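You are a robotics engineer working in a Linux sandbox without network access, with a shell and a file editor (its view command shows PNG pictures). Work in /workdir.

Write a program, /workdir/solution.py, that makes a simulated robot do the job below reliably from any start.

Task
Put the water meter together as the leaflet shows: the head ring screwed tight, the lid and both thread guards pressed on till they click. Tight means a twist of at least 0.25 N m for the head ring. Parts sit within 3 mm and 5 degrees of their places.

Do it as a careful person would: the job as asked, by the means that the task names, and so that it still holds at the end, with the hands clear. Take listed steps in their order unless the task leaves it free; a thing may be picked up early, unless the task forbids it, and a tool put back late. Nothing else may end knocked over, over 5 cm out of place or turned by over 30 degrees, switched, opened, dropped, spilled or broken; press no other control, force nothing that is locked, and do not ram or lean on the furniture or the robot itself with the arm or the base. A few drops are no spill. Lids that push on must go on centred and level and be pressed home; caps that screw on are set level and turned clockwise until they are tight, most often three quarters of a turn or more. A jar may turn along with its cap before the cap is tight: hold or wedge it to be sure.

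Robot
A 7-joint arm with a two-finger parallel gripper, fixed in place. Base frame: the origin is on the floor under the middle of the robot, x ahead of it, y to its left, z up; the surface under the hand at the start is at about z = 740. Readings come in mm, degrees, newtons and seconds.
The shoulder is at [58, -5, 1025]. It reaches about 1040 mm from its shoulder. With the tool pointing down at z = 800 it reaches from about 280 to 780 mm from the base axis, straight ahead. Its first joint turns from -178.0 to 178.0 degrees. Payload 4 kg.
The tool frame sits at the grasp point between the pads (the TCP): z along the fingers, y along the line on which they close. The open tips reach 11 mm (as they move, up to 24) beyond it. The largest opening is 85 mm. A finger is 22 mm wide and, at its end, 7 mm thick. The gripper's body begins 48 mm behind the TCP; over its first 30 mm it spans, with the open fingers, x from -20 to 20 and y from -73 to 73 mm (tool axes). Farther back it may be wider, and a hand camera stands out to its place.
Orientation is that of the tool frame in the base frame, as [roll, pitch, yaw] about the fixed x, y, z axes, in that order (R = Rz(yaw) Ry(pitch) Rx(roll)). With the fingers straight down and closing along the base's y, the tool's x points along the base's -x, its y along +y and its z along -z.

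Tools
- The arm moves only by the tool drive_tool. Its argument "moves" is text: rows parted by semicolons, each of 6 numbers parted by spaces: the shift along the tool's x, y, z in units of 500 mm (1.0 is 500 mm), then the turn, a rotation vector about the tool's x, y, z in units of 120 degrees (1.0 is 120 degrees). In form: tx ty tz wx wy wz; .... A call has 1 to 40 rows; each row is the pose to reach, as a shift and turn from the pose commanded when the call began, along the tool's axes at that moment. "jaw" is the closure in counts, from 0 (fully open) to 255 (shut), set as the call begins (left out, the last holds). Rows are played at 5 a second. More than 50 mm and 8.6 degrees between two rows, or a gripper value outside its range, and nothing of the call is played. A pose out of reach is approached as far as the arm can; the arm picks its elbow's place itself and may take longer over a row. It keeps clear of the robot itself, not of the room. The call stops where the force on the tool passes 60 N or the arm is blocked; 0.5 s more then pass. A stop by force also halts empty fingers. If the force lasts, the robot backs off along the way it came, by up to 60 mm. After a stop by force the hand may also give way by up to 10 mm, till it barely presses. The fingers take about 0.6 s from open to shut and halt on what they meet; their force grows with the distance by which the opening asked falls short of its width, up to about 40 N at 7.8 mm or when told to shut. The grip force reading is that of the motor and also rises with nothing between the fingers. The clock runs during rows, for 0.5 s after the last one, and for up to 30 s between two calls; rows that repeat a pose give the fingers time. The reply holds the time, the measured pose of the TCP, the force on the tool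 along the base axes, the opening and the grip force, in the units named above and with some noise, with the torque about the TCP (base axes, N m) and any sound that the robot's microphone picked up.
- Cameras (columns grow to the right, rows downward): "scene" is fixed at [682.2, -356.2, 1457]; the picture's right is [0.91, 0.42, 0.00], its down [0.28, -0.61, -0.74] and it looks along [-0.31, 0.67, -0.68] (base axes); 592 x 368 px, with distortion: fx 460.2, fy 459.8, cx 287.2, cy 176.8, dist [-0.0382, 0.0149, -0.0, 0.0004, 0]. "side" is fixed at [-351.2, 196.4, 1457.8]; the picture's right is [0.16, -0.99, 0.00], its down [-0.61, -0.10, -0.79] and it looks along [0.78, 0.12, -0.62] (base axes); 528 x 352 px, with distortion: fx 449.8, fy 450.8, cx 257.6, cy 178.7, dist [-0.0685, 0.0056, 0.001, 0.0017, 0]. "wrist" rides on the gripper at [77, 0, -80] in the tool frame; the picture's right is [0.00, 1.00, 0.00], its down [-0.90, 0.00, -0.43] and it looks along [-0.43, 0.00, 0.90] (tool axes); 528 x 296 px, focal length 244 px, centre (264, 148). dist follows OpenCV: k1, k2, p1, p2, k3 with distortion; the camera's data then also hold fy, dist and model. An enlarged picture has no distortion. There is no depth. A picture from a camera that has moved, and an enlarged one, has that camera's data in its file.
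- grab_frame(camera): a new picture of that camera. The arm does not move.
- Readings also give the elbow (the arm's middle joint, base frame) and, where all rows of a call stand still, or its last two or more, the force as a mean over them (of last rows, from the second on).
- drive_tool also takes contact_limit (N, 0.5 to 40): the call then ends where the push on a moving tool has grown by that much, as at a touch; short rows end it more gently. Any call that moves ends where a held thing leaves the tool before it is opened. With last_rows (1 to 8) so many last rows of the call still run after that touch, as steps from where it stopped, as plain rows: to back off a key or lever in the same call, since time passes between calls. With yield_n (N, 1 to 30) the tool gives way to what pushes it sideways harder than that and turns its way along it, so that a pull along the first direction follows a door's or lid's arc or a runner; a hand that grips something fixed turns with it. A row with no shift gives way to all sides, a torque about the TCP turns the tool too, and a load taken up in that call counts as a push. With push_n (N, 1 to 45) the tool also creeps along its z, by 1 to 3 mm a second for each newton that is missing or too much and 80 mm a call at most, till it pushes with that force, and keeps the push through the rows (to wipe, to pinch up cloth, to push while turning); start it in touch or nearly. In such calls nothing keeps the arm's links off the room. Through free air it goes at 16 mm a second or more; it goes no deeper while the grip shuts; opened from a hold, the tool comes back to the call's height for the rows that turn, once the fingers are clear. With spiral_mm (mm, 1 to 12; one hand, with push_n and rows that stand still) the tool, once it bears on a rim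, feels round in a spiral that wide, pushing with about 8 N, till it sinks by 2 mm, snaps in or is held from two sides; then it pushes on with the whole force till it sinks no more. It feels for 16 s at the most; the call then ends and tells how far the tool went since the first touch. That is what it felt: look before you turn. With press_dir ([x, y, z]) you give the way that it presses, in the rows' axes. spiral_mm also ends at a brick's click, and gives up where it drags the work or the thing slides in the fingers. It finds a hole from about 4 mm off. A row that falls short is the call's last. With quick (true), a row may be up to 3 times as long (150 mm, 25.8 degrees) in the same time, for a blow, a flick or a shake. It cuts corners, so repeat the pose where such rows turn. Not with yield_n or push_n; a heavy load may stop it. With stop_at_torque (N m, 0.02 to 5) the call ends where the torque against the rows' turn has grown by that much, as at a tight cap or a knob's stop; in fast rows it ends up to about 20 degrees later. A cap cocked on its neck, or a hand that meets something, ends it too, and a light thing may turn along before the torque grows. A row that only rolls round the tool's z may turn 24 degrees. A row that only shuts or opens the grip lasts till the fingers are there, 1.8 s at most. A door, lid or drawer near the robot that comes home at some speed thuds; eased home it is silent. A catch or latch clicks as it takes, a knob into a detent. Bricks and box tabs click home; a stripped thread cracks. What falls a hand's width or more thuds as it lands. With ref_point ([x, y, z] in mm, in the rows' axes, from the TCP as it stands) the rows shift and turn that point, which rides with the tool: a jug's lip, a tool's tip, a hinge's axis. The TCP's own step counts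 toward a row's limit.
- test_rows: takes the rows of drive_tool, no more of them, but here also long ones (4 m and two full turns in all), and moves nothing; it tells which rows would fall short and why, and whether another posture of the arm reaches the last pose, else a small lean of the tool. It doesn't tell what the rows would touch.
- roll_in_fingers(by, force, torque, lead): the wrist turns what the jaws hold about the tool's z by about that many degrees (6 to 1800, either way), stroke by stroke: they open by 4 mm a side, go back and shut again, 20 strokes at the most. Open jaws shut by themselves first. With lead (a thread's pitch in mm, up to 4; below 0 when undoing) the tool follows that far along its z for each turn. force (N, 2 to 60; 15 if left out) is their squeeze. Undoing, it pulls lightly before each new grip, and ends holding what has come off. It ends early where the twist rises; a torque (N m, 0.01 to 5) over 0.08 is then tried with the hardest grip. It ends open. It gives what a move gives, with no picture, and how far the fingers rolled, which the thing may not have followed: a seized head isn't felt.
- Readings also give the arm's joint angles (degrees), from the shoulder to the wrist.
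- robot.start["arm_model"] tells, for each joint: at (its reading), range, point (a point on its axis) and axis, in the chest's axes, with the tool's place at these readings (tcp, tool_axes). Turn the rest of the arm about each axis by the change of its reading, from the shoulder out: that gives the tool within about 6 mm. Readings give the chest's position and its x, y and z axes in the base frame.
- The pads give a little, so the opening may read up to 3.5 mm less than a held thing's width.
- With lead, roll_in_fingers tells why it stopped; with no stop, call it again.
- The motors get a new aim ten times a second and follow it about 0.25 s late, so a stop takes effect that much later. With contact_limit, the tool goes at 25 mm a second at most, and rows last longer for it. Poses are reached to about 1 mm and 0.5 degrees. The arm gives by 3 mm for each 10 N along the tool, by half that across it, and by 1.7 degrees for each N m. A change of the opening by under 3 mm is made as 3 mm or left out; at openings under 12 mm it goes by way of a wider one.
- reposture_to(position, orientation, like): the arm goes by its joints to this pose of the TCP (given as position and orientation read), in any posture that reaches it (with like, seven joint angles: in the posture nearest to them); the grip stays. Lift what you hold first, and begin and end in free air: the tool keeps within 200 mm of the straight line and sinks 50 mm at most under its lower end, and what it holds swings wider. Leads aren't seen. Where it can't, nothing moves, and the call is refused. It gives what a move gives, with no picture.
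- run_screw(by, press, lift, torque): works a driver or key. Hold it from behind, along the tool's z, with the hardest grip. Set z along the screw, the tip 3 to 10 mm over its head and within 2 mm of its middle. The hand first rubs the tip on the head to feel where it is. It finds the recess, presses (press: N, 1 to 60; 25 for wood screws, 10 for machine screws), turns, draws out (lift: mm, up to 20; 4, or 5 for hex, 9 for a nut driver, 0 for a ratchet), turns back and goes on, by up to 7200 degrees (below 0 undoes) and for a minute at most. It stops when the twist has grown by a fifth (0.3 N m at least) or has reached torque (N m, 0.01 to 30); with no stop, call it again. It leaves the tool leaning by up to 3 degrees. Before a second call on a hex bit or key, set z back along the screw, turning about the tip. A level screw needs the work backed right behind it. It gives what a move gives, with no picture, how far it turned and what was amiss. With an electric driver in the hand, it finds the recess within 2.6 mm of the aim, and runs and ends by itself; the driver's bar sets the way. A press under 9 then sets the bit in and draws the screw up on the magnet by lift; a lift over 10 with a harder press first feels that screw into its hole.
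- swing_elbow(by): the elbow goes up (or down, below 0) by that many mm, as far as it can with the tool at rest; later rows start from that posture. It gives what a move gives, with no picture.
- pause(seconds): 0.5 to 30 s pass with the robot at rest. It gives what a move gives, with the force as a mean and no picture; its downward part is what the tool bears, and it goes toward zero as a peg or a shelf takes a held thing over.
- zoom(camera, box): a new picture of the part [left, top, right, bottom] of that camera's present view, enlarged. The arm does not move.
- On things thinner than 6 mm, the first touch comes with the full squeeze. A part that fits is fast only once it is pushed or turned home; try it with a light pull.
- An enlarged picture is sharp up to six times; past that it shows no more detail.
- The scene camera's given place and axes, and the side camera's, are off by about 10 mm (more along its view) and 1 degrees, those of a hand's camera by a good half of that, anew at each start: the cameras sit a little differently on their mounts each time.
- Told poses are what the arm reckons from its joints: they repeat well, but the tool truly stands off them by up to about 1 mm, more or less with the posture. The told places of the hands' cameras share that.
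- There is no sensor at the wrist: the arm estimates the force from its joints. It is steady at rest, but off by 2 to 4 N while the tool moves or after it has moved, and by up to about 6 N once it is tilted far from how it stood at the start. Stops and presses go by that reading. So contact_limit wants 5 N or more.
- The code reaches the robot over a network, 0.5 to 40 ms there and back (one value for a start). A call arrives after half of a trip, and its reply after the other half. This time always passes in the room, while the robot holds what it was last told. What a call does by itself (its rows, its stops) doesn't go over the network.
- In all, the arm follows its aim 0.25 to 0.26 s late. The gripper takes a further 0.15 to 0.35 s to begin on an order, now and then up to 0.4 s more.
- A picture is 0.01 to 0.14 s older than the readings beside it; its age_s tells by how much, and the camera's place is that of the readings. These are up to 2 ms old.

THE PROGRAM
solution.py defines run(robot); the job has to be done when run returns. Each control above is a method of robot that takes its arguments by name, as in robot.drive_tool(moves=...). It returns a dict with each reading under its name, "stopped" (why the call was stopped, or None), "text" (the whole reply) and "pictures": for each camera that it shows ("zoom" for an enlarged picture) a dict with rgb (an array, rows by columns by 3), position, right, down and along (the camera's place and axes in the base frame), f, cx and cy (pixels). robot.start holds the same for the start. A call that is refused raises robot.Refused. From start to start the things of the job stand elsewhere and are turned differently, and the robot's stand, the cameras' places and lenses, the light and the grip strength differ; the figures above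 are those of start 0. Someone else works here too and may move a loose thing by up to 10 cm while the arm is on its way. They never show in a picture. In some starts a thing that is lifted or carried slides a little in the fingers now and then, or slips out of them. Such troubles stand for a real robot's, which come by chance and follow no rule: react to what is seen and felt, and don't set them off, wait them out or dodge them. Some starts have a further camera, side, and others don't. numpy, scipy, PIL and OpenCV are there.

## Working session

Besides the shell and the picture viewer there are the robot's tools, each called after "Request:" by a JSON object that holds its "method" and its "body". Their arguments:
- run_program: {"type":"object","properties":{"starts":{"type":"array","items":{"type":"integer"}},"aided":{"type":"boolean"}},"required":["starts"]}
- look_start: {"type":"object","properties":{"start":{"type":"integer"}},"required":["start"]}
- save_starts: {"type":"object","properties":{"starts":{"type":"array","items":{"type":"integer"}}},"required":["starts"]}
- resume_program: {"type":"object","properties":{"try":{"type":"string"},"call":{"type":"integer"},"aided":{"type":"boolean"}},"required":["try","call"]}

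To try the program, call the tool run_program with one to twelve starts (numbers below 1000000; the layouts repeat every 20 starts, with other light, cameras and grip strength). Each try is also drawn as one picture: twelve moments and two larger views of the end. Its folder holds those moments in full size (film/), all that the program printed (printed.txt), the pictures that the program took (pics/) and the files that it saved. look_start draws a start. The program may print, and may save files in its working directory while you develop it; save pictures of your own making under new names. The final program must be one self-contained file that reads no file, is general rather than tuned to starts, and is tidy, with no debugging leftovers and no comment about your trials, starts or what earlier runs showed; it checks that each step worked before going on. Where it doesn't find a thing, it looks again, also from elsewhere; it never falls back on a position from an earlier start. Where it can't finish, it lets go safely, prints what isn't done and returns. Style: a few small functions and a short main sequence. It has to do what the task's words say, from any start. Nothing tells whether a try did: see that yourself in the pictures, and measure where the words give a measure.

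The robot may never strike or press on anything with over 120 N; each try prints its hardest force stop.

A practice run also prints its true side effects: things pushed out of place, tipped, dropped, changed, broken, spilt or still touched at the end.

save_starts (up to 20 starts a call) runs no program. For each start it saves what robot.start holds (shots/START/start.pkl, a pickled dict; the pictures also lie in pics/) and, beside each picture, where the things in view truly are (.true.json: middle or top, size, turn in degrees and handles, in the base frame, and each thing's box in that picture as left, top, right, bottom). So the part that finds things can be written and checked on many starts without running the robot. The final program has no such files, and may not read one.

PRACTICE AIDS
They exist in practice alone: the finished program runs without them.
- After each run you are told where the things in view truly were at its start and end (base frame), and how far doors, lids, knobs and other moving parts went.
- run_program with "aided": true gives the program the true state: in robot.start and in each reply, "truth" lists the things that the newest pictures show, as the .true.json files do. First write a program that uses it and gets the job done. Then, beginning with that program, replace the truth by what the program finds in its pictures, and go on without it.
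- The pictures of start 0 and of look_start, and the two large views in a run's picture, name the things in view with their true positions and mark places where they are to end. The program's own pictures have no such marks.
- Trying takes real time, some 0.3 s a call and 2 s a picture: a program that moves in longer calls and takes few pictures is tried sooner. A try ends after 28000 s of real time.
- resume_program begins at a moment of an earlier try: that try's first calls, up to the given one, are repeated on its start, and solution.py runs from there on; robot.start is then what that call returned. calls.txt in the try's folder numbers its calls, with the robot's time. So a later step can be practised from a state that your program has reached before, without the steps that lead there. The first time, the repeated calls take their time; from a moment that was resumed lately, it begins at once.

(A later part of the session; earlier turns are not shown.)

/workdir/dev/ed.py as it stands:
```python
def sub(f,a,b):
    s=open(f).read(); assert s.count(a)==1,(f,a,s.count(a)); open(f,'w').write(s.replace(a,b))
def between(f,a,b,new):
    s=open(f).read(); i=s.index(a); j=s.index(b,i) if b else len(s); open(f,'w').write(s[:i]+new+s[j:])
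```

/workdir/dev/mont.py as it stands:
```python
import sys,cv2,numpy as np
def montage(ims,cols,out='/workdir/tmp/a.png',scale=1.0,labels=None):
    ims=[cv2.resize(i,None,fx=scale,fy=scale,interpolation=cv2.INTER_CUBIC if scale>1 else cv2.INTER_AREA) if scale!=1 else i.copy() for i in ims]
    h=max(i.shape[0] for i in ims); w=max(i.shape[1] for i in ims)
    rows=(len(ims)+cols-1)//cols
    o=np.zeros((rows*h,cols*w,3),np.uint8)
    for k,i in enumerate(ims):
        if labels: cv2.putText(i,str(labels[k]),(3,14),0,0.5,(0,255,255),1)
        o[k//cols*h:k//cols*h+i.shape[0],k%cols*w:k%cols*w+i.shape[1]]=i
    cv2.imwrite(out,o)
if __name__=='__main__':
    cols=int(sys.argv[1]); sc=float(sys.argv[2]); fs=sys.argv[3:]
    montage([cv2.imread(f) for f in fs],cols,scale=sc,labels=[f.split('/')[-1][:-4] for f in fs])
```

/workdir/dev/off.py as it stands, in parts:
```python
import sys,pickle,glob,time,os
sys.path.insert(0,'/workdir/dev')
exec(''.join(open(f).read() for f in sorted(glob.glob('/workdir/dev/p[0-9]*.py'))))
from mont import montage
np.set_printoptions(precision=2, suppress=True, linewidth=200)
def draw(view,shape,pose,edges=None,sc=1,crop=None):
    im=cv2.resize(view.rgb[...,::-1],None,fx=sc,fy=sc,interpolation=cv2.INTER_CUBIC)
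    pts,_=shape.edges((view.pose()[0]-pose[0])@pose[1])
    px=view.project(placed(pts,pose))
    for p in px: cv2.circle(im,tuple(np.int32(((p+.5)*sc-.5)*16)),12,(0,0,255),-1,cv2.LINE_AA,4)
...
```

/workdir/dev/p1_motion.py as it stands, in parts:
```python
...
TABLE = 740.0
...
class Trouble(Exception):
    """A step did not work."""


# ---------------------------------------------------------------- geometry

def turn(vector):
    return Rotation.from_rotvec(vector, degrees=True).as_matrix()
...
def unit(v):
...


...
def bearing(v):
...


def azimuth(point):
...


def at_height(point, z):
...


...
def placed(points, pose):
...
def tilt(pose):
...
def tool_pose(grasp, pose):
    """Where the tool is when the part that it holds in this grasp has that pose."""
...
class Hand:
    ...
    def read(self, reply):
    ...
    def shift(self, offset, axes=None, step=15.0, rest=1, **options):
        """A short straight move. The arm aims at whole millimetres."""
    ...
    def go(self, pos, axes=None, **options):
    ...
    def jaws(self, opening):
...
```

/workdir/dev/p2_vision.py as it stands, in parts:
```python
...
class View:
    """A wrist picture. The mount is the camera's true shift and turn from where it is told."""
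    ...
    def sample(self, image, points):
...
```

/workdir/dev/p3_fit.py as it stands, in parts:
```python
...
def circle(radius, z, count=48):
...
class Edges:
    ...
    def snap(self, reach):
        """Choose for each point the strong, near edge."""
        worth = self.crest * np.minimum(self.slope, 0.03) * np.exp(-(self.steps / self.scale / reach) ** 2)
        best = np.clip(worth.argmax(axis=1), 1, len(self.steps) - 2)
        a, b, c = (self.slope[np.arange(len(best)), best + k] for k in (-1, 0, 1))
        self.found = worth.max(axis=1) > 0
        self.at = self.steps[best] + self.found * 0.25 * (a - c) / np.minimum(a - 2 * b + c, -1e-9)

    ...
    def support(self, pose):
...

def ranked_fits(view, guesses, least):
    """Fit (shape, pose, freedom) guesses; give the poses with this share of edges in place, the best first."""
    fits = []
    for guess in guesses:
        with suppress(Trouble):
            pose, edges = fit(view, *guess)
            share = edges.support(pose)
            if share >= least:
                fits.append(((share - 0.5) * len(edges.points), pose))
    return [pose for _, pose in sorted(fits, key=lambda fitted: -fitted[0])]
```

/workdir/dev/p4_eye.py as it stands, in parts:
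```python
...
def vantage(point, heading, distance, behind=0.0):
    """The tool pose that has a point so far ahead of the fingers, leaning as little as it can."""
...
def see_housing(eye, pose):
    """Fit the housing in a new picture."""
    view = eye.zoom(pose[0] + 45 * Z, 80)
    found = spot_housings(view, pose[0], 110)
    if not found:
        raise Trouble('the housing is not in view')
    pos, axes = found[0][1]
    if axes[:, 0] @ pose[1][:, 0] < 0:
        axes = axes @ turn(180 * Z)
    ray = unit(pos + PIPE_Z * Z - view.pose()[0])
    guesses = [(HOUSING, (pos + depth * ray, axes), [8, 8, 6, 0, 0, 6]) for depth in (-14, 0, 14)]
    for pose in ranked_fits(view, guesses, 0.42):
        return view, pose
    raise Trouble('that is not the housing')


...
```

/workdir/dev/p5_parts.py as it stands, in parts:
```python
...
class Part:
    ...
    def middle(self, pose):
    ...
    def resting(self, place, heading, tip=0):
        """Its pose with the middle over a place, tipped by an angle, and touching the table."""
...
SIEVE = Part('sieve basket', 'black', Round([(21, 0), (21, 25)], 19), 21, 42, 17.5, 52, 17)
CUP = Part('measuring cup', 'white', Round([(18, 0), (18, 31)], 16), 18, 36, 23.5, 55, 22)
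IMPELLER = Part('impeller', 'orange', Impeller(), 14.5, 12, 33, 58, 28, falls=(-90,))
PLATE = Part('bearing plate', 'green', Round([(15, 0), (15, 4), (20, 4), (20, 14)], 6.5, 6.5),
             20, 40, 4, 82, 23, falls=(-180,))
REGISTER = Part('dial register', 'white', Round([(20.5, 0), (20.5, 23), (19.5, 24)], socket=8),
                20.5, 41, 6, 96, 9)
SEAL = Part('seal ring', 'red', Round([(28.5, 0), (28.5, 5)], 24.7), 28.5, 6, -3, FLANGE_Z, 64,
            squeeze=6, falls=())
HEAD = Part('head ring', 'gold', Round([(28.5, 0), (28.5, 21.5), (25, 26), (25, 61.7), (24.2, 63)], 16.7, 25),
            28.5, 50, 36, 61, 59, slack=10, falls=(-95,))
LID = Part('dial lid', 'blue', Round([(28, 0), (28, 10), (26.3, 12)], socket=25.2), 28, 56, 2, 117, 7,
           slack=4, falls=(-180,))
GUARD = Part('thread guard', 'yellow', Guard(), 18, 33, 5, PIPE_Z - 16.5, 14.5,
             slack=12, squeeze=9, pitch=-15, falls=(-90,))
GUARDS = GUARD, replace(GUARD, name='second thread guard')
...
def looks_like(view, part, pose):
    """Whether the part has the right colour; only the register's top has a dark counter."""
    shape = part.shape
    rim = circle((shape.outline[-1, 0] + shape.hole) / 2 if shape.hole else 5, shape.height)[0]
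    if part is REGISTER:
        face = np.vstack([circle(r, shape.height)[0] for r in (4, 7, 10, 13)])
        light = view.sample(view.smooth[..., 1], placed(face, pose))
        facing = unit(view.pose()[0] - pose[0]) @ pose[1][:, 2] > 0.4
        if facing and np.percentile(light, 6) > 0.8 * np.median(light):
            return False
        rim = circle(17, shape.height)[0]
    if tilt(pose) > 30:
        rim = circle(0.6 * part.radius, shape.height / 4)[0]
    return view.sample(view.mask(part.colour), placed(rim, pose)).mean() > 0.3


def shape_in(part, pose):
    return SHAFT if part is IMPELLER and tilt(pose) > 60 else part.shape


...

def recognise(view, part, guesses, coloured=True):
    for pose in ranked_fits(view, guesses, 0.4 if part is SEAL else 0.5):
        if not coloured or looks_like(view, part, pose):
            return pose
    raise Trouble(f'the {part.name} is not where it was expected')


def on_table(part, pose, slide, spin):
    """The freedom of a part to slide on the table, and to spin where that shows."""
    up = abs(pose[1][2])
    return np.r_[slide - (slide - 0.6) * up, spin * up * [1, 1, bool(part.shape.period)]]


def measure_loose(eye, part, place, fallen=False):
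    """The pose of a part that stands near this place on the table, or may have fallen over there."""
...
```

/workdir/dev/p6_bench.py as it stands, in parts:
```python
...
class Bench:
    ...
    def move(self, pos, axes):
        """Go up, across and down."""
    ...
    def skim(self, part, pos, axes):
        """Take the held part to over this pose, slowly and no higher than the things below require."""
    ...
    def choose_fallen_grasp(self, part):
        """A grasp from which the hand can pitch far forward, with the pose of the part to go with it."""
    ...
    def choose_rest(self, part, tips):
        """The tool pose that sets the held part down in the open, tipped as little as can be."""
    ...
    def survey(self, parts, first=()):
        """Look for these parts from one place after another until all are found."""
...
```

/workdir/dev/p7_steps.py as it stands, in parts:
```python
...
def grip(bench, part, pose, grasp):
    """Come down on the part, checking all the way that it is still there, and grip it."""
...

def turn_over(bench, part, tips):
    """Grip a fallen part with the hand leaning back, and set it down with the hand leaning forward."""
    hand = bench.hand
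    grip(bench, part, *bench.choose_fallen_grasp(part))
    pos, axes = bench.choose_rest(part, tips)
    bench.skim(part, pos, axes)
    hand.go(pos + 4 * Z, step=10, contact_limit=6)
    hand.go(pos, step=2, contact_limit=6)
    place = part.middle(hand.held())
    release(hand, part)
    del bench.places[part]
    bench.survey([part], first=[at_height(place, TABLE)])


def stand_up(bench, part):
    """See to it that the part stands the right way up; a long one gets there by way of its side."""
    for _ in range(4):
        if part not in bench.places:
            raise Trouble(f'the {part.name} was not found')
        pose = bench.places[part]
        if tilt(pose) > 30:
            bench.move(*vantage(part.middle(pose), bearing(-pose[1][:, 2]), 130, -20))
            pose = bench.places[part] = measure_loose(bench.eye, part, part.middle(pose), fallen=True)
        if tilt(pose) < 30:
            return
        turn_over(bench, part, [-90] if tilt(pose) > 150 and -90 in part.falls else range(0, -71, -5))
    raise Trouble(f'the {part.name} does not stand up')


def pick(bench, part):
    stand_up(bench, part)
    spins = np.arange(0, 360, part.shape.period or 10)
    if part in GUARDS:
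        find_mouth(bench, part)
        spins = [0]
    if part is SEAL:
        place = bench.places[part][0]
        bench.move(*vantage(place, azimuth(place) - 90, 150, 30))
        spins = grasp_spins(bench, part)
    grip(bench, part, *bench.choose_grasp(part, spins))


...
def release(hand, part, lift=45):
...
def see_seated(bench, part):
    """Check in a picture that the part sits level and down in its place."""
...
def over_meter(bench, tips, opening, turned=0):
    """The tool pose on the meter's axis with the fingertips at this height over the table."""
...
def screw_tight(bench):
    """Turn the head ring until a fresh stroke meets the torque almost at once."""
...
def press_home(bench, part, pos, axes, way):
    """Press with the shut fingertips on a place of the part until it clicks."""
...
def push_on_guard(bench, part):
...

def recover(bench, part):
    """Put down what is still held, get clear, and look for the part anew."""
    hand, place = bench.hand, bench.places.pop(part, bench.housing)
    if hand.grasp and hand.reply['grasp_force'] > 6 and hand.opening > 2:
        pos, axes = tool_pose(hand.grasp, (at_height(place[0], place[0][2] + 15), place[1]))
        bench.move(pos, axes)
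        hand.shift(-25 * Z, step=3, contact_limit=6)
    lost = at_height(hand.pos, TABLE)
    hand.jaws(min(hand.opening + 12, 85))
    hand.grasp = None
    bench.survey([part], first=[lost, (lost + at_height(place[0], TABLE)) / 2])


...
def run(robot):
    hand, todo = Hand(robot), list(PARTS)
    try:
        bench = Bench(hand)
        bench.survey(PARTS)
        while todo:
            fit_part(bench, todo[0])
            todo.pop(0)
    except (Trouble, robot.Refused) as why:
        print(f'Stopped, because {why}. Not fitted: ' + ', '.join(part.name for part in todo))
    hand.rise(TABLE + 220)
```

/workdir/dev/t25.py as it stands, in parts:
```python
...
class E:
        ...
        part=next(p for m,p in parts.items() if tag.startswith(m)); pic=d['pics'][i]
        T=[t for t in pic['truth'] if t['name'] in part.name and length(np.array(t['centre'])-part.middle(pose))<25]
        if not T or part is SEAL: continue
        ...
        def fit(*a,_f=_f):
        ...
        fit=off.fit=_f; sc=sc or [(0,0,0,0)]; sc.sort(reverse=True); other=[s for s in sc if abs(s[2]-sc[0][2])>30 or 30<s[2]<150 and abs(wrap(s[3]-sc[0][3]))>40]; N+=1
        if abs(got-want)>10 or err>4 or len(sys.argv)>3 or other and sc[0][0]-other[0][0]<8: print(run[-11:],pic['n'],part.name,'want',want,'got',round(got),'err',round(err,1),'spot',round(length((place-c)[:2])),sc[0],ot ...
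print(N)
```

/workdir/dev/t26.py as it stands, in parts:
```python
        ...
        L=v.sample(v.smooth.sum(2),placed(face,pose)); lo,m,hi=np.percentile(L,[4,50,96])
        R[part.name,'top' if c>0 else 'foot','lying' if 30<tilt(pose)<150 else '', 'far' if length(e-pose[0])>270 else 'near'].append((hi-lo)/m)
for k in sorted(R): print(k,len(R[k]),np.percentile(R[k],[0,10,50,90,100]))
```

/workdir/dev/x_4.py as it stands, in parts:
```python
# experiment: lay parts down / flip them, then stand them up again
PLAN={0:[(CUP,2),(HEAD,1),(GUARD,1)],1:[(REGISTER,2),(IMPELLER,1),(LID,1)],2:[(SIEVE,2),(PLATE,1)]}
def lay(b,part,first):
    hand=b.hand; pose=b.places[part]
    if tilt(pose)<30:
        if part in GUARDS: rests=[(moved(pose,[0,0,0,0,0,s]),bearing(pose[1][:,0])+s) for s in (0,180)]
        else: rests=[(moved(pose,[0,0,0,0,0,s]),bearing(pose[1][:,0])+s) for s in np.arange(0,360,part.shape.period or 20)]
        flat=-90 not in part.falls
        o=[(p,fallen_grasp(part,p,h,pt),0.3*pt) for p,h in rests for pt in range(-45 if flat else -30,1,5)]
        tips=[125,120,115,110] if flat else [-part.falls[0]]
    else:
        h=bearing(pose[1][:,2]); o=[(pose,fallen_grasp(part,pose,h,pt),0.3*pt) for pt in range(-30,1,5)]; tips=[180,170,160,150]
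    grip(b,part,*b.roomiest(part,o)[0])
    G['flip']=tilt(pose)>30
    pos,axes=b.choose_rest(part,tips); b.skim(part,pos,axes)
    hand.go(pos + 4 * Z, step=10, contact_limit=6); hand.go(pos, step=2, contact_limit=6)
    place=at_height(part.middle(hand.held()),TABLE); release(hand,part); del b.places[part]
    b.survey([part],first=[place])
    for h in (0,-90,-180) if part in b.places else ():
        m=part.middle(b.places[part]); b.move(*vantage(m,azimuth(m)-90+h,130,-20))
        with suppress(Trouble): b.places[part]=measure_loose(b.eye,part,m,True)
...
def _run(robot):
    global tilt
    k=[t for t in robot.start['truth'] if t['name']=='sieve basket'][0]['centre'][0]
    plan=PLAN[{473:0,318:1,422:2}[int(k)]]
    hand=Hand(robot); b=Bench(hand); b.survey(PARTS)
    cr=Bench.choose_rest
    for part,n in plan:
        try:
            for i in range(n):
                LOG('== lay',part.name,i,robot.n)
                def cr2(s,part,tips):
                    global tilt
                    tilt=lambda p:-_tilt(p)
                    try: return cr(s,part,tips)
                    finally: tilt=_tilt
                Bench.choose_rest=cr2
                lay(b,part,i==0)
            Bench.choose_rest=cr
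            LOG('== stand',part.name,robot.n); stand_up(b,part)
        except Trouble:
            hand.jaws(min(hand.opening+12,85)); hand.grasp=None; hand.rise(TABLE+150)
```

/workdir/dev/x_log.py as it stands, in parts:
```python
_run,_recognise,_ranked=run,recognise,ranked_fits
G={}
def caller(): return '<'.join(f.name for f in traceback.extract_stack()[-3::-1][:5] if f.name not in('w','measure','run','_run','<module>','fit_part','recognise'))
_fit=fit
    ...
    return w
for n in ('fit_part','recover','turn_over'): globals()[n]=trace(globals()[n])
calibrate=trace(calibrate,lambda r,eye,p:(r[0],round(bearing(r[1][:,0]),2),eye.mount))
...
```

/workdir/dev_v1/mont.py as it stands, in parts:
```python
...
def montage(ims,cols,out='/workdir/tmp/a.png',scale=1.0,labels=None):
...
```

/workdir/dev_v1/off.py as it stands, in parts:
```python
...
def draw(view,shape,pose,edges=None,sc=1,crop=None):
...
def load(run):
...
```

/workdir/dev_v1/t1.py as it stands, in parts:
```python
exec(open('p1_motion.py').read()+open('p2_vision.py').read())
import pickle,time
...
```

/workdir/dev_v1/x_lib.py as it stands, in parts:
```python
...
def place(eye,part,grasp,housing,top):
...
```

```bash
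cd /workdir/dev; sed -i 's/.append((hi-lo)\/m)/.append(((m-lo)\/m,(hi-m)\/m))/; s/np.percentile(R\[k\],\[0,10,50,90,100\])/*np.percentile(R[k],[0,10,50,90,100],axis=0).T/' t26.py; python3 t26.py
```

```text
('dial lid', 'foot', '', 'far') 1 [0.18 0.18 0.18 0.18 0.18] [0.05 0.05 0.05 0.05 0.05]
('dial lid', 'foot', '', 'near') 3 [0.18 0.19 0.21 0.28 0.29] [0.04 0.05 0.07 0.07 0.07]
('dial lid', 'top', '', 'far') 18 [0.02 0.02 0.02 0.59 1.  ] [0.01 0.02 0.02 0.03 0.04]
('dial lid', 'top', '', 'near') 19 [0.02 0.02 0.03 0.04 0.06] [0.02 0.03 0.05 0.09 0.1 ]
('dial register', 'foot', '', 'far') 1 [0.01 0.01 0.01 0.01 0.01] [0. 0. 0. 0. 0.]
('dial register', 'foot', '', 'near') 5 [0.01 0.01 0.01 0.01 0.01] [0.   0.   0.01 0.01 0.01]
('dial register', 'foot', 'lying', 'near') 1 [0.08 0.08 0.08 0.08 0.08] [0.04 0.04 0.04 0.04 0.04]
('dial register', 'top', '', 'far') 19 [0.24 0.27 0.36 0.53 0.57] [0.   0.   0.01 0.01 0.01]
('dial register', 'top', '', 'near') 26 [0.26 0.35 0.53 0.58 0.6 ] [0.   0.01 0.01 0.02 0.05]
('dial register', 'top', 'lying', 'near') 4 [0.35 0.37 0.51 0.61 0.62] [0.04 0.04 0.04 0.05 0.05]
('measuring cup', 'top', '', 'far') 19 [0.07 0.1  0.19 0.26 1.  ] [0.17 0.18 0.23 0.35 0.43]
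('measuring cup', 'top', '', 'near') 42 [0.08 0.11 0.16 0.2  0.22] [0.14 0.15 0.25 0.36 0.47]
('sieve basket', 'foot', '', 'far') 1 [0.03 0.03 0.03 0.03 0.03] [0.05 0.05 0.05 0.05 0.05]
('sieve basket', 'foot', '', 'near') 4 [0.02 0.02 0.03 0.03 0.03] [0.02 0.02 0.04 0.05 0.05]
('sieve basket', 'foot', 'lying', 'near') 1 [0.06 0.06 0.06 0.06 0.06] [0.12 0.12 0.12 0.12 0.12]
('sieve basket', 'top', '', 'far') 21 [0.37 0.38 0.53 0.72 1.  ] [0.1  0.17 0.36 0.96 1.43]
('sieve basket', 'top', '', 'near') 34 [0.19 0.29 0.35 0.47 0.59] [0.16 0.24 0.41 0.76 1.11]
('sieve basket', 'top', 'lying', 'near') 2 [0.27 0.27 0.27 0.27 0.27] [1.17 1.19 1.26 1.34 1.36]
```

```bash
cd /workdir/dev; python3 - <<'E'
from ed import *
between('p3_fit.py','def ranked_fits',None,'''def good_fits(view, guesses, least):
    """Fit (shape, pose, freedom) guesses; give (score, pose) where this share of the edges is in place."""
    fits = []
    for guess in guesses:
        with suppress(Trouble):
            pose, edges = fit(view, *guess)
            share = edges.support(pose)
            if share >= least:
                fits.append(((share - 0.5) * len(edges.points), pose))
    return fits


def best(scored, why):
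    """The thing with the highest score among (score, thing) pairs."""
    if not scored:
        raise Trouble(why)
    return max(scored, key=lambda pair: pair[0])[1]
''')
sub('p4_eye.py','''    for pose in ranked_fits(view, guesses, 0.42):
        return view, pose
    raise Trouble('that is not the housing')
''','''    return view, best(good_fits(view, guesses, 0.42), 'that is not the housing')
''')
between('p5_parts.py','def recognise','def on_table','''def recognise(view, part, guesses, coloured=True):
    fits = good_fits(view, guesses, 0.4 if part is SEAL else 0.5)
    return best([(score + 15 * right_end(view, part, pose), pose) for score, pose in fits
                 if not coloured or looks_like(view, part, pose)], f'the {part.name} is not where it was expected')


''')
sub('p5_parts.py','def shape_in','''def right_end(view, part, pose):
    """1 if the end that faces the camera is as plain as it should be, -1 if not, 0 if that can't be told."""
    facing = unit(view.pose()[0] - part.middle(pose)) @ pose[1][:, 2]
    if part not in (SIEVE, CUP, REGISTER, LID) or abs(facing) < 0.35:
        return 0
    end = np.vstack([circle(part.radius * k, part.shape.height * (facing > 0))[0] for k in (0.5, 0.62, 0.74, 0.86)])
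    dark, usual, light = np.percentile(view.sample(view.smooth.sum(axis=2), placed(end, pose)), [4, 50, 96])
    plain = (usual - dark) + (light - usual) / 2 < 0.16 * usual
    return 1 if plain == ((facing > 0) == (part is LID)) else -1


def shape_in''')
s=open('p3_fit.py').read().replace("        best = np.clip(worth.argmax","        pick = np.clip(worth.argmax").replace("self.slope[np.arange(len(best)), best + k]","self.slope[np.arange(len(pick)), pick + k]").replace("self.steps[best] + self.found","self.steps[pick] + self.found").replace('pick','chosen'); open('p3_fit.py','w').write(s)
sub('x_log.py',"_run,_recognise,_ranked=run,recognise,ranked_fits","_run,_recognise=run,recognise")
sub('t25.py'," or other and sc[0][0]-other[0][0]<8","")
sub('t25.py',"T=[t for t","T=[t for t")
sub('t25.py',"if abs(got-want)>10 or","if abs(got-want)>10 or want==90 and got>0 and 'sieve' in tag or")
sub('t25.py',"'err',round(err,1)","round(bearing(p[1][:,2])),'err',round(err,1)")
E
python3 t25.py '029*' 'measure_loose' | cut -c1-150 > ../tmp/o1 & python3 t25.py '028_start*' '(lid|register|cup|sieve).*(measure_loose)$' > ../tmp/o2; wait; cut -c5-150 ../tmp/o1 ../tmp/o2 | sed 's/dial //; s/basket //'
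```

```text
_start4 65 register want 90 got 90 -21 err 4.9 spot 13 (36, 0.76, 90, -21) [(8, 0.55, 90, 158)] 0.8
_start4 201 impeller want 90 got -99 -60 err -99 spot 17 (-17, 0.4, 90, -36) [(-28, 0.31, 90, -140)] 1.7
_start5 52 sieve want 90 got 90 -139 err 1.0 spot 0 (14, 0.68, 90, -139) [(0, 0.5, 90, 39)] 0.7
_start5 56 sieve want 90 got 90 -138 err 1.4 spot 2 (12, 0.62, 90, -138) [(6, 0.54, 90, 39)] 0.8
_start5 58 sieve want 90 got 90 -141 err 1.0 spot 2 (15, 0.66, 90, -141) [(6, 0.54, 90, 40)] 0.8
_start5 60 sieve want 90 got 90 -139 err 0.7 spot 2 (23, 0.66, 90, 39) [(20, 0.72, 90, -139)] 0.8
_start5 62 sieve want 90 got 90 39 err 0.6 spot 0 (31, 0.72, 90, -140) [(17, 0.68, 90, 39)] 0.8
_start5 112 sieve want 90 got 90 -138 err 0.8 spot 3 (19, 0.64, 90, 40) [(11, 0.62, 90, -138)] 0.9
_start5 114 sieve want 90 got 90 -140 err 1.1 spot 3 (33, 0.74, 90, 40) [(14, 0.65, 90, -140)] 0.9

start11 30 lid want 0 got 180 -6 err 1.7 spot 3 (27, 0.85, 0, 164) [(6, 0.58, 180, -6)] 0.1
start13 28 lid want 0 got 180 41 err 0.8 spot 3 (25, 0.9, 0, 152) [(3, 0.56, 180, 41)] 0.1
start14 34 sieve want 0 got 90 -84 err 11.3 spot 3 (29, 0.7, 90, -84) [(10, 0.57, 0, 166)] 1.6
_start9 28 lid want 0 got 180 -111 err 2.5 spot 2 (32, 0.76, 0, 77) [(22, 0.66, 180, -111)] 0.1
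```

```bash
cd /workdir/dev; python3 - <<'E'
from ed import *
sub('p5_parts.py',"rim = circle(0.6 * part.radius, shape.height / 4)[0]","rim = np.vstack([circle(0.3 * part.radius, z)[0] for z in np.linspace(0, shape.height, 5)])")
between('p7_steps.py','def turn_over','def pick','''def turn_over(bench, part, tips):
    """Grip a fallen part with the hand leaning back, and set it down with the hand leaning forward."""
    hand = bench.hand
    grip(bench, part, *bench.choose_fallen_grasp(part))
    pos, axes = bench.choose_rest(part, tips)
    bench.skim(part, pos, axes)
    hand.go(pos + 4 * Z, step=10, contact_limit=6)
    hand.go(pos, step=2, contact_limit=6)
    release(hand, part)


def find_again(bench, part):
    """Find a part that has gone astray and stand it up; a long one gets there by way of its side."""
    for _ in range(4):
        last = bench.places.pop(part, bench.housing)[0]
        bench.survey([part], first=[at_height(place, TABLE) for place in (bench.hand.pos, last)])
        if part not in bench.places:
            raise Missing(f'the {part.name} is nowhere to be seen')
        pose = bench.places[part]
        heading = bearing(-pose[1][:, 2]) if 30 < tilt(pose) < 150 else azimuth(pose[0]) - 120
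        bench.move(*vantage(part.middle(pose), heading, 130, -20))
        pose = bench.places[part] = measure_loose(bench.eye, part, part.middle(pose), fallen=True)
        if tilt(pose) < 30:
            return
        turn_over(bench, part, [-90] if tilt(pose) > 150 and -90 in part.falls else range(0, -71, -5))
    raise Trouble(f'the {part.name} does not stand up')


''')
sub('p7_steps.py',"    stand_up(bench, part)\n    spins","    spins")
sub('p1_motion.py','''    """A step did not work."""
''','''    """A step did not work."""


class Missing(Trouble):
    """A part can't be found, so trying again is of no use."""
''')
between('p7_steps.py','def recover','def run','''def put_back(bench, part):
    """Set down a part that is still held where it came from, and open the hand."""
    hand = bench.hand
    with suppress(Trouble):
        if hand.grasp and hand.reply['grasp_force'] > 6 and hand.opening > 2:
            place = bench.places[part]
            bench.move(*tool_pose(hand.grasp, (place[0] + 15 * Z, place[1])))
            hand.shift(-25 * Z, step=3, contact_limit=6)
    hand.jaws(min(hand.opening + 12, 85))
    hand.grasp = None


def fit_part(bench, part):
    """Fetch one part and fit it."""
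    pick(bench, part)
    bench.hand.snaps = 0
    if part in GUARDS:
        return push_on_guard(bench, part)
    (slip_on_seal if part is SEAL else stack)(bench, part)
    bench.top = max(bench.top, TABLE + part.seat + part.shape.height)
    if part is HEAD:
        screw_tight(bench)
    if part is LID:
        press_home(bench, part, *over_meter(bench, bench.top - TABLE + 2, 0), Z)
    if part is not SEAL:
        see_seated(bench, part)
    del bench.places[part]


def persist(bench, part):
    """Fit a part, starting over where something goes wrong."""
    for attempt in range(ATTEMPTS):
        try:
            if attempt or part not in bench.places:
                find_again(bench, part)
            return fit_part(bench, part)
        except Trouble as trouble:
            put_back(bench, part)
            if isinstance(trouble, Missing) or attempt == ATTEMPTS - 1:
                raise


''')
sub('p7_steps.py',"            fit_part(bench, todo[0])","            persist(bench, todo[0])")
sub('p5_parts.py',"TIGHT = ","ATTEMPTS = 7\nTIGHT = ")
sub('x_log.py',"('fit_part','recover','turn_over')","('fit_part','find_again','turn_over')")
sub('x_log.py',"'fit_part','recognise')","'fit_part','recognise','persist','best')")
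s=open('x_4.py').read()
s=s.replace("PLAN={0:[(CUP,2),(HEAD,1),(GUARD,1)],1:[(REGISTER,2),(IMPELLER,1),(LID,1)],2:[(SIEVE,2),(PLATE,1)]}","PLAN={0:[(GUARD,1),(CUP,2)],1:[(IMPELLER,1),(LID,1),(GUARDS[1],1)],2:[(CUP,1),(IMPELLER,1),(LID,1)]}").replace("stand_up(b,part)","find_again(b,part)").replace("(0,-90,-180) if","(0,) if")
open('x_4.py','w').write(s)
E
python3 t25.py '029*' 'measure_loose' | cut -c5-150; ./build.sh x_log.py x_4.py; cat > fl.sh <<'E'
#!/bin/bash
# fallen-part log: fl.sh run from
sed -n "/${2:-== find_again}/,\$p" /workdir/runs/$1/log.txt | grep -E "^==|^-> choose_[fr]|TROUBLE|left the tool|Error|^see.*(lay|find_again|turn_over)|^real" | grep -v "^see.*ok.* grip<" | sed -E 's/ d \[.* tilt/ tilt/; s/array//g; s/measure_loose<//; s/note_parts<survey/sv/; s/<[a-z_<]+//; s/ +/ /g; s/sup 0\./sup ./; s/([0-9])\.[0-9]*([] ,])/\1\2/g; s/ col True//; s/ O\[.* op/ op/; s/ J\[.*left the tool.*/ LEFT/' | cut -c1-135
E
chmod +x fl.sh
```

```text
_start4 65 dial register want 90 got 90 -21 err 4.9 spot 13 (36, 0.76, 90, -21) [(8, 0.55, 90, 158)] 0.8
_start4 201 impeller want 90 got -99 -60 err -99 spot 17 (-17, 0.4, 90, -36) [(-28, 0.31, 90, -140)] 1.8
_start5 52 sieve basket want 90 got 90 -139 err 1.0 spot 0 (14, 0.68, 90, -139) [(0, 0.5, 90, 39)] 0.8
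_start5 56 sieve basket want 90 got 90 -138 err 1.4 spot 2 (12, 0.62, 90, -138) [(6, 0.54, 90, 39)] 0.8
_start5 58 sieve basket want 90 got 90 -141 err 1.0 spot 2 (15, 0.66, 90, -141) [(6, 0.54, 90, 40)] 0.9
_start5 60 sieve basket want 90 got 90 39 err 0.7 spot 2 (23, 0.66, 90, 39) [(20, 0.72, 90, -139)] 0.9
_start5 62 sieve basket want 90 got 90 -140 err 0.6 spot 0 (31, 0.72, 90, -140) [(17, 0.68, 90, 39)] 0.8
_start5 112 sieve basket want 90 got 90 40 err 1.0 spot 3 (19, 0.64, 90, 40) [(11, 0.62, 90, -138)] 0.9
_start5 114 sieve basket want 90 got 90 40 err 1.0 spot 3 (33, 0.74, 90, 40) [(14, 0.65, 90, -140)] 0.8

1428 ../solution.py
```

Request:
{"method": "run_program", "body": {"starts": [3,4,5], "aided": true}}

```text
start 3: the program ran to its end; ended at 250 s after 170 calls; force stops 0; side effects: none; picture: runs/030_start3/film.png
truly, at the start (base frame, mm): sieve basket middle [473.0, 576.0, 752.0], turned -42.0 degrees; measuring cup middle [282.0, 346.0, 755.0], turned -150.0 degrees; impeller middle [340.0, 219.0, 763.0], turned -178.0 degrees; bearing plate middle [388.0, 396.0, 747.0], turned 54.0 degrees; dial register middle [392.0, 518.0, 752.0], turned 8.0 degrees; seal ring middle [527.0, 195.0, 752.0], turned -45.0 degrees; head ring middle [619.0, 257.0, 771.0], turned 176.0 degrees; dial lid middle [746.0, 138.0, 746.0], turned 175.0 degrees; thread guard middle [385.0, 292.0, 756.0], turned -94.0 degrees; thread guard middle [544.0, 287.0, 756.0], turned -126.0 degrees
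truly, at the end (base frame, mm): sieve basket middle [473.0, 576.0, 752.0], turned -42.0 degrees; measuring cup middle [255.0, 404.0, 755.0], turned 91.0 degrees; impeller middle [340.0, 219.0, 763.0], turned -178.0 degrees; bearing plate middle [388.0, 396.0, 747.0], turned 54.0 degrees; dial register middle [392.0, 518.0, 752.0], turned 8.0 degrees; seal ring middle [527.0, 195.0, 752.0], turned -45.0 degrees; head ring middle [619.0, 257.0, 771.0], turned 176.0 degrees; dial lid middle [746.0, 138.0, 746.0], turned 175.0 degrees; thread guard middle [385.0, 292.0, 756.0], turned -94.0 degrees; thread guard middle [544.0, 287.0, 756.0], turned -126.0 degrees; seal tin middle [92.0, 643.0, 748.0], turned -45.0 degrees; brown mailer right inner wall middle [16.0, 713.0, 741.0], turned to 0.0 degrees (shut 90.0, open 0.0); brown mailer right wall top middle [-9.0, 738.0, 741.0], turned to 0.0 degrees (shut 90.0, open 0.0)
truly, parts that move: brown mailer right inner wall turns from 90 (shut) to 0 (open) degrees: 0 at the start, 0 to 0 on the way, 0 at the end; brown mailer right wall top turns from 90 (shut) to 0 (open) degrees: 0 at the start, 0 to 0 on the way, 0 at the end; brown mailer right outer wall turns from 90 (shut) to 0 (open) degrees: -0 at the start, -0 to -0 on the way, -0 at the end

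start 4: the program ran to its end; ended at 264 s after 172 calls; force stops 0; side effects: none; picture: runs/030_start4/film.png
truly, at the start (base frame, mm): sieve basket middle [318.0, 531.0, 752.0], turned -51.0 degrees; measuring cup middle [576.0, 289.0, 755.0], turned 48.0 degrees; impeller middle [536.0, 508.0, 763.0], turned 9.0 degrees; bearing plate middle [382.0, 473.0, 747.0], turned 83.0 degrees; dial register middle [261.0, 302.0, 752.0], turned 19.0 degrees; seal ring middle [527.0, 195.0, 752.0], turned -45.0 degrees; head ring middle [451.0, 536.0, 771.0], turned -24.0 degrees; dial lid middle [761.0, 180.0, 746.0], turned -9.0 degrees; thread guard middle [337.0, 289.0, 756.0], turned -105.0 degrees; thread guard middle [444.0, 167.0, 756.0], turned -86.0 degrees; seal tin middle [92.0, 643.0, 748.0], turned -45.0 degrees; brown mailer right inner wall middle [16.0, 713.0, 741.0], turned to 0.0 degrees (shut 90.0, open 0.0)
truly, at the end (base frame, mm): sieve basket middle [318.0, 531.0, 752.0], turned -51.0 degrees; measuring cup middle [576.0, 289.0, 755.0], turned 48.0 degrees; impeller middle [450.0, 462.0, 755.0], turned 143.0 degrees; bearing plate middle [382.0, 473.0, 747.0], turned 83.0 degrees; dial register middle [261.0, 302.0, 752.0], turned 19.0 degrees; seal ring middle [527.0, 195.0, 752.0], turned -45.0 degrees; head ring middle [451.0, 536.0, 771.0], turned -24.0 degrees; dial lid middle [752.0, 143.0, 746.0], turned -11.0 degrees; thread guard middle [337.0, 289.0, 756.0], turned -105.0 degrees; thread guard middle [445.0, 171.0, 756.0], turned -175.0 degrees; scrap tray middle [795.0, -18.0, 754.0], turned -45.0 degrees; leaflet middle [769.0, 491.0, 873.0], turned -50.0 degrees
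truly, parts that move: brown mailer right inner wall turns from 90 (shut) to 0 (open) degrees: 0 at the start, 0 to 0 on the way, 0 at the end

start 5: the program ran to its end; ended at 179 s after 119 calls; force stops 0; side effects: none; picture: runs/030_start5/film.png
truly, at the start (base frame, mm): sieve basket middle [422.0, -79.0, 752.0], turned -92.0 degrees; measuring cup middle [404.0, 43.0, 755.0], turned -139.0 degrees; impeller middle [353.0, 143.0, 763.0], turned -79.0 degrees; bearing plate middle [317.0, -91.0, 747.0], turned 141.0 degrees; dial register middle [549.0, -237.0, 752.0], turned -105.0 degrees; seal ring middle [410.0, -234.0, 752.0], turned -90.0 degrees; head ring middle [515.0, 24.0, 771.0], turned -35.0 degrees; dial lid middle [388.0, -373.0, 746.0], turned -150.0 degrees; thread guard middle [336.0, -21.0, 756.0], turned -162.0 degrees; thread guard middle [460.0, -172.0, 756.0], turned -139.0 degrees; seal tin middle [420.0, 390.0, 748.0], turned -90.0 degrees
truly, at the end (base frame, mm): sieve basket middle [422.0, -79.0, 752.0], turned -92.0 degrees; measuring cup middle [406.0, 42.0, 755.0], turned -132.0 degrees; impeller middle [354.0, 148.0, 763.0], turned 93.0 degrees; bearing plate middle [317.0, -91.0, 747.0], turned 141.0 degrees; dial register middle [549.0, -237.0, 752.0], turned -105.0 degrees; seal ring middle [410.0, -234.0, 752.0], turned -90.0 degrees; head ring middle [515.0, 24.0, 771.0], turned -35.0 degrees; dial lid middle [380.0, -376.0, 746.0], turned -4.0 degrees; thread guard middle [336.0, -21.0, 756.0], turned -162.0 degrees; thread guard middle [460.0, -172.0, 756.0], turned -139.0 degrees; scrap tray middle [450.0, -575.0, 754.0], turned -90.0 degrees; trap cover middle [590.0, -620.0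, 762.0], turned -90.0 degrees; leaflet middle [788.0, -146.0, 873.0], turned -83.0 degrees
truly, parts that move: brown mailer right inner wall turns from 90 (shut) to 0 (open) degrees: 0 at the start, 0 to 0 on the way, 0 at the end; brown mailer right outer wall turns from 90 (shut) to 0 (open) degrees: -0 at the start, -0 to -0 on the way, -0 at the end; brown mailer right front ear turns from 90 (shut) to 0 (open) degrees: -0 at the start, -0 to -0 on the way, -0 at the end; brown mailer right back ear turns from 90 (shut) to 0 (open) degrees: 0 at the start, 0 to 0 on the way, 0 at the end
```

```bash
cd /workdir/dev; for s in 3 4 5; do echo "### $s"; ./fl.sh 030_start$s "== lay"; done
```

```text
### 3
== lay thread guard 0 42
TROUBLE the thread guard is not where it was expected grip
see#50 NO thread guard grip [543 287 756] tilt 0 sup .48 ('T', [385, 292, 756], 90) ('T', [544, 287, 756], 90)
== lay measuring cup 0 52
-> choose_rest ((([254, 344, 763]), 'head', -180, 'pitch', 60), 'tip', -90)
see#71 ok measuring cup sv [277 348 757] tilt 90 sup .7 ('T', [279, 348, 758], 90)
see#73 ok measuring cup lay [278 347 757] tilt 90 sup .67 ('T', [279, 348, 758], 90)
== lay measuring cup 1 73
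-> choose_rest ((([267, 362, 761]), 'head', 120, 'pitch', 60), 'tip', -180)
see#95 ok measuring cup sv [275 349 755 ] tilt 180 sup .91
see#97 ok measuring cup lay [275 349 755] tilt 180 sup .84
== stand measuring cup 97
== find_again measuring cup # 97
see#100 ok measuring cup sv [275 349 755 ] tilt 180 sup .83
see#102 ok measuring cup find_again [275 349 755] tilt 180 sup .82
== turn_over measuring cup # 102
-> choose_fallen_grasp (([274, 354, 766]), 'head', -75, 'pitch', -30)
-> choose_rest ((([266, 348, 763 ]), 'head', 180, 'pitch', 60), 'tip', 90)
see#123 ok measuring cup sv [321 345 755] tilt 180 sup .8
see#125 ok measuring cup find_again [321 345 755] tilt 180 sup .86
== turn_over measuring cup # 125
-> choose_fallen_grasp (([320, 350, 766]), 'head', -75, 'pitch', -30)
-> choose_rest ((([263, 394, 762]), 'head', -80, 'pitch', 60), 'tip', 90)
see#146 ok measuring cup sv [255 404 757] tilt 90 sup .79 ('T', [257, 404, 758], 90)
see#148 ok measuring cup find_again [255 404 757] tilt 90 sup .71 ('T', [257, 404, 758], 90)
== turn_over measuring cup # 148
-> choose_fallen_grasp (([253, 420, 773]), 'head', -80, 'pitch', -30)
-> choose_rest ((([258, 387, 772]), 'head', -80, 'pitch', 60), 'tip', 0)
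see#168 ok measuring cup sv [253 404 755] tilt 0 sup .87 ('T', [255, 404, 755], 0)
see#170 ok measuring cup find_again [255 403 755 ] tilt 0 sup .8 ('T', [255, 404, 755], 0)
real 173 cpu 21
### 4
== lay impeller 0 38
-> choose_rest ((([550, 478, 766]), 'head', -60, 'pitch', 60), 'tip', -90)
see#58 ok impeller sv [533 508 754] tilt 90 sup .64 ('T', [535, 509, 755], 90)
see#60 ok impeller lay [534 508 754] tilt 90 sup .75 ('T', [535, 509, 755], 90)
== stand impeller 60
== find_again impeller # 60
see#63 ok impeller sv [533 508 754] tilt 90 sup .59 ('T', [535, 509, 755], 90)
see#65 ok impeller find_again [533 509 754] tilt 90 sup .87 ('T', [535, 509, 755], 90)
== turn_over impeller # 65
-> choose_fallen_grasp (([544, 490, 770]), 'head', 120, 'pitch', -30)
TROUBLE the impeller is not where it was expected grip
see#71 NO impeller grip [533 510 754] tilt 90 sup .0 col False ('T', [450, 462, 755], 90)
== lay dial lid 0 73
-> choose_rest ((([750, 166 , 767]), 'head', -120, 'pitch', 65), 'tip', -110)
see#94 ok dial lid sv [754 163 746] tilt 180 sup .62 ('T', [755, 162, 746], 180)
see#96 ok dial lid lay [754 163 746] tilt 180 sup .57 ('T', [755, 162, 746], 180)
== stand dial lid 96
== find_again dial lid # 96
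see#99 ok dial lid sv [753 163 746] tilt 180 sup .66 ('T', [755, 162, 746], 180)
see#101 ok dial lid find_again [754 163 746] tilt 180 sup .56 ('T', [755, 162, 746], 180)
== turn_over dial lid # 101
-> choose_fallen_grasp (([751, 168, 762]), 'head', -60, 'pitch', -45)
-> choose_rest ((([744, 148, 766]), 'head', -120, 'pitch', 70), 'tip', 65)
see#121 ok dial lid sv [750 144 746] tilt 0 sup .85 ('T', [752, 143, 746], 0)
see#123 ok dial lid find_again [751 143 746] tilt 0 sup .62 ('T', [752, 143, 746], 0)
== lay second thread guard 0 123
-> choose_rest ((([439, 150, 766]), 'head', -100, 'pitch', 60), 'tip', -90)
see#143 ok second thread guard sv [443 170 749] tilt 90 sup 1 ('T', [337, 289, 756], 90) ('T', [444, 170, 749], 180)
see#145 ok second thread guard lay [443 170 749] tilt 90 sup .85 ('T', [337, 289, 756], 90) ('T', [444, 170, 749], 180)
== stand second thread guard 145
== find_again second thread guard # 145
see#148 ok second thread guard sv [442 170 749] tilt 90 sup .93 ('T', [337, 289, 756], 90) ('T', [444, 170, 749], 180)
see#150 ok second thread guard find_again [443 170 749] tilt 90 sup .93 ('T', [337, 289, 756], 90) ('T', [444, 170, 749], 180)
== turn_over second thread guard # 150
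-> choose_fallen_grasp (([444, 178, 766]), 'head', -98, 'pitch', -30)
-> choose_rest ((([441, 153, 764]), 'head', -100, 'pitch', 60), 'tip', 0)
see#170 ok second thread guard sv [443 170 756] tilt 0 sup .69 ('T', [337, 289, 756], 90) ('T', [445, 171, 756], 90)
see#172 ok second thread guard find_again [443 170 756] tilt 0 sup .85 ('T', [337, 289, 756], 90) ('T', [445, 171, 756], 90)
real 179 cpu 21
### 5
== lay measuring cup 0 30
-> choose_rest ((([417, 66, 762]), 'head', 60, 'pitch', 60), 'tip', -90)
 #40 t47 r3 P[406, 46, 801] op32 g0 LEFT
TROUBLE a part slipped out of the fingers play
== lay impeller 0 42
-> choose_rest ((([385, 141, 766]), 'head', 0, 'pitch', 60), 'tip', -90)
see#63 ok impeller sv [352 148 754] tilt 90 sup .83 ('T', [354, 149, 754], 90)
see#65 ok impeller lay [353 148 754] tilt 90 sup .66 ('T', [354, 149, 754], 90)
== stand impeller 65
== find_again impeller # 65
see#68 ok impeller sv [352 148 754] tilt 90 sup .86 ('T', [354, 149, 754], 90)
see#70 ok impeller find_again [353 148 754] tilt 90 sup .82 ('T', [354, 149, 754], 90)
== turn_over impeller # 70
-> choose_fallen_grasp (([375, 146, 770]), 'head', 174, 'pitch', -30)
-> choose_rest ((([350, 133, 785]), 'head', -100, 'pitch', 60), 'tip', 0)
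see#90 ok impeller sv [352 148 763] tilt 0 sup .74 ('T', [354, 148, 763], 0)
see#92 ok impeller find_again [353 147 763] tilt 0 sup .76 ('T', [354, 148, 763], 0)
== lay dial lid 0 92
-> choose_rest ((([ 372, -372, 765]), 'head', 180, 'pitch', 70), 'tip', -114)
see#112 ok dial lid sv [ 380 -376 746] tilt 180 sup .51 ('T', [380, -376, 746], 180)
see#114 ok dial lid lay [ 380 -375 746] tilt 180 sup .55 ('T', [380, -376, 746], 180)
== stand dial lid 114
== find_again dial lid # 114
see#117 ok dial lid sv [ 380 -376 746 ] tilt 180 sup .52 ('T', [380, -376, 746], 180)
see#119 ok dial lid find_again [ 379 -375 746 ] tilt 0 sup .53 ('T', [380, -376, 746], 180)
real 125 cpu 20
```

```bash
cd /workdir/dev; sed -n '/^  #3[6-9] /p;/^  #4[01] /p' ../runs/030_start5/log.txt | cut -c1-230; sed -n '/^  #11[1-9] /p;/^  #12[01] /p' ../runs/030_start3/log.txt | sed 's/ M\[[^]]*\]//' | cut -c1-210; cat > t27.py <<'E'
from off import *
ims=[]
for run,ns in (('030_start5',(114,119)),('030_start4',(96,101,123))):
    d=load('/workdir/runs/'+run)
    for i,tag,pose in d['fits']:
        if d['pics'][i]['n'] in ns:
            v=View(d['pics'][i],d['mount']); t=[t for t in d['pics'][i]['truth'] if t['name']=='dial lid'][0]
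            p=LID.resting(LID.middle(pose),0,-t['tilt']); p,e=fit(v,LID.shape,p,[2,2,.1,0,0,0]); ims.append(draw(v,LID.shape,p,sc=2,crop=240)); print(e.support(p))
montage(ims,3)
E
python3 t27.py
```

```text
  #36 t44.8 {'contact_limit': 6} r3 P[405.4, 46.3, 783.6] O[-180.0, 30.0, 60.0] F[-1.2, 1.5, 4.0] M[-0.14, -0.22, 0.04] op50.0 g0.1 J[12, 47, -17, 103, 33, 62, 10]
  #37 zoom {'camera': 'wrist', 'box': [204, 109, 340, 244]} 
  #38 t46.0 {'jaw': 157} r1 P[405.4, 46.3, 783.9] O[180.0, 30.1, 60.0] F[-1.5, 1.5, 4.0] M[-0.13, -0.22, 0.04] op35.6 g19.0 J[12, 47, -17, 103, 33, 63, 10] mean force: [-1.37, 1.57, 4.06]
  #39 test_rows {} every row is in reach
  #40 t47.3  r3 P[406.1, 46.7, 801.8] O[179.9, 29.9, 60.0] F[-1.8, 1.2, 2.0] M[0.0, -0.08, -0.01] op32.8 g0.2 J[11, 45, -18, 103, 32, 65, 11] stopped in row 3: the held thing left the tool; the commanded pose is now the measured o
  #41 t48.2 {'jaw': 121} r1 P[406.2, 46.7, 801.8] O[179.9, 29.9, 60.0] F[-1.9, 1.1, 2.2] M[0.01, -0.11, 0.0] op44.8 g0.0 J[11, 45, -18, 103, 32, 65, 11] mean force: [-1.82, 1.2, 2.2]
  #111 t160.6 {'jaw': 157} r1 P[274.8, 354.2, 765.9] O[179.8, 29.8, 104.8] F[-1.0, 0.4, 0.8] op35.6 g18.8 J[59, 55, -20, 88, 33, 71, 10] mean force: [-0.26, 0.93, 1.08]
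  #112 test_rows {} every row is in reach
  #113 t161.8  r3 P[274.7, 353.6, 784.0] O[179.8, 29.8, 104.8] F[0.0, 1.2, -0.5] op35.6 g18.5 J[59, 53, -20, 88, 32, 72, 11]
  #114 t165.1  r14 P[269.8, 351.2, 792.6] O[143.5, -15.4, 51.5] F[1.7, 0.5, 0.3] op35.6 g18.4 J[93, 45, 9, 113, 48, 44, -81]
  #115 t168.7  r13 P[266.5, 347.9, 782.4] O[177.6, -59.7, 2.3] F[1.6, 0.2, -0.6] op35.6 g19.0 J[109, 58, 13, 123, 75, 49, -175]
  #116 t169.4 {'contact_limit': 6} r3 P[266.4, 349.2, 781.4] O[177.6, -59.7, 2.2] F[1.1, 0.0, -0.4] op35.6 g18.5 J[109, 58, 13, 122, 75, 49, -175] out of reach, approached as far as the arm can: row 1 (row 1: t
  #117 t170.5 {'contact_limit': 6} r11 P[266.1, 348.4, 780.7] O[177.6, -59.7, 2.3] F[1.8, 0.5, 0.4] op35.6 g18.5 J[110, 58, 14, 123, 75, 48, -175] out of reach, approached as far as the arm can: row 3 (row 3: t
  #118 t171.7 {'jaw': 112} r1 P[266.2, 348.5, 780.6] O[178.3, -59.7, 1.6] F[0.3, 0.2, -0.3] op47.6 g0.0 J[110, 58, 14, 123, 75, 48, -176] mean force: [0.69, 0.43, -0.2]
  #119 t173.4  r6 P[266.1, 348.1, 825.9] O[178.3, -59.6, 1.6] F[1.1, 0.1, 0.2] op47.6 g0.0 J[110, 51, 14, 124, 72, 51, -169]
  #120 t174.7  r3 P[266.3, 347.8, 847.7] O[178.3, -59.6, 1.6] F[1.0, -0.4, -0.7] op47.6 g0.0 J[110, 47, 14, 125, 71, 52, -165]
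  #121 t178.8  r17 P[302.2, 383.2, 980.4] O[-179.9, -0.2, 44.8] F[-0.1, 1.2, 1.0] op47.6 g0.0 J[32, 28, -40, 89, 19, 69, -30]
0.52
0.464
0.584
0.568
0.608
```

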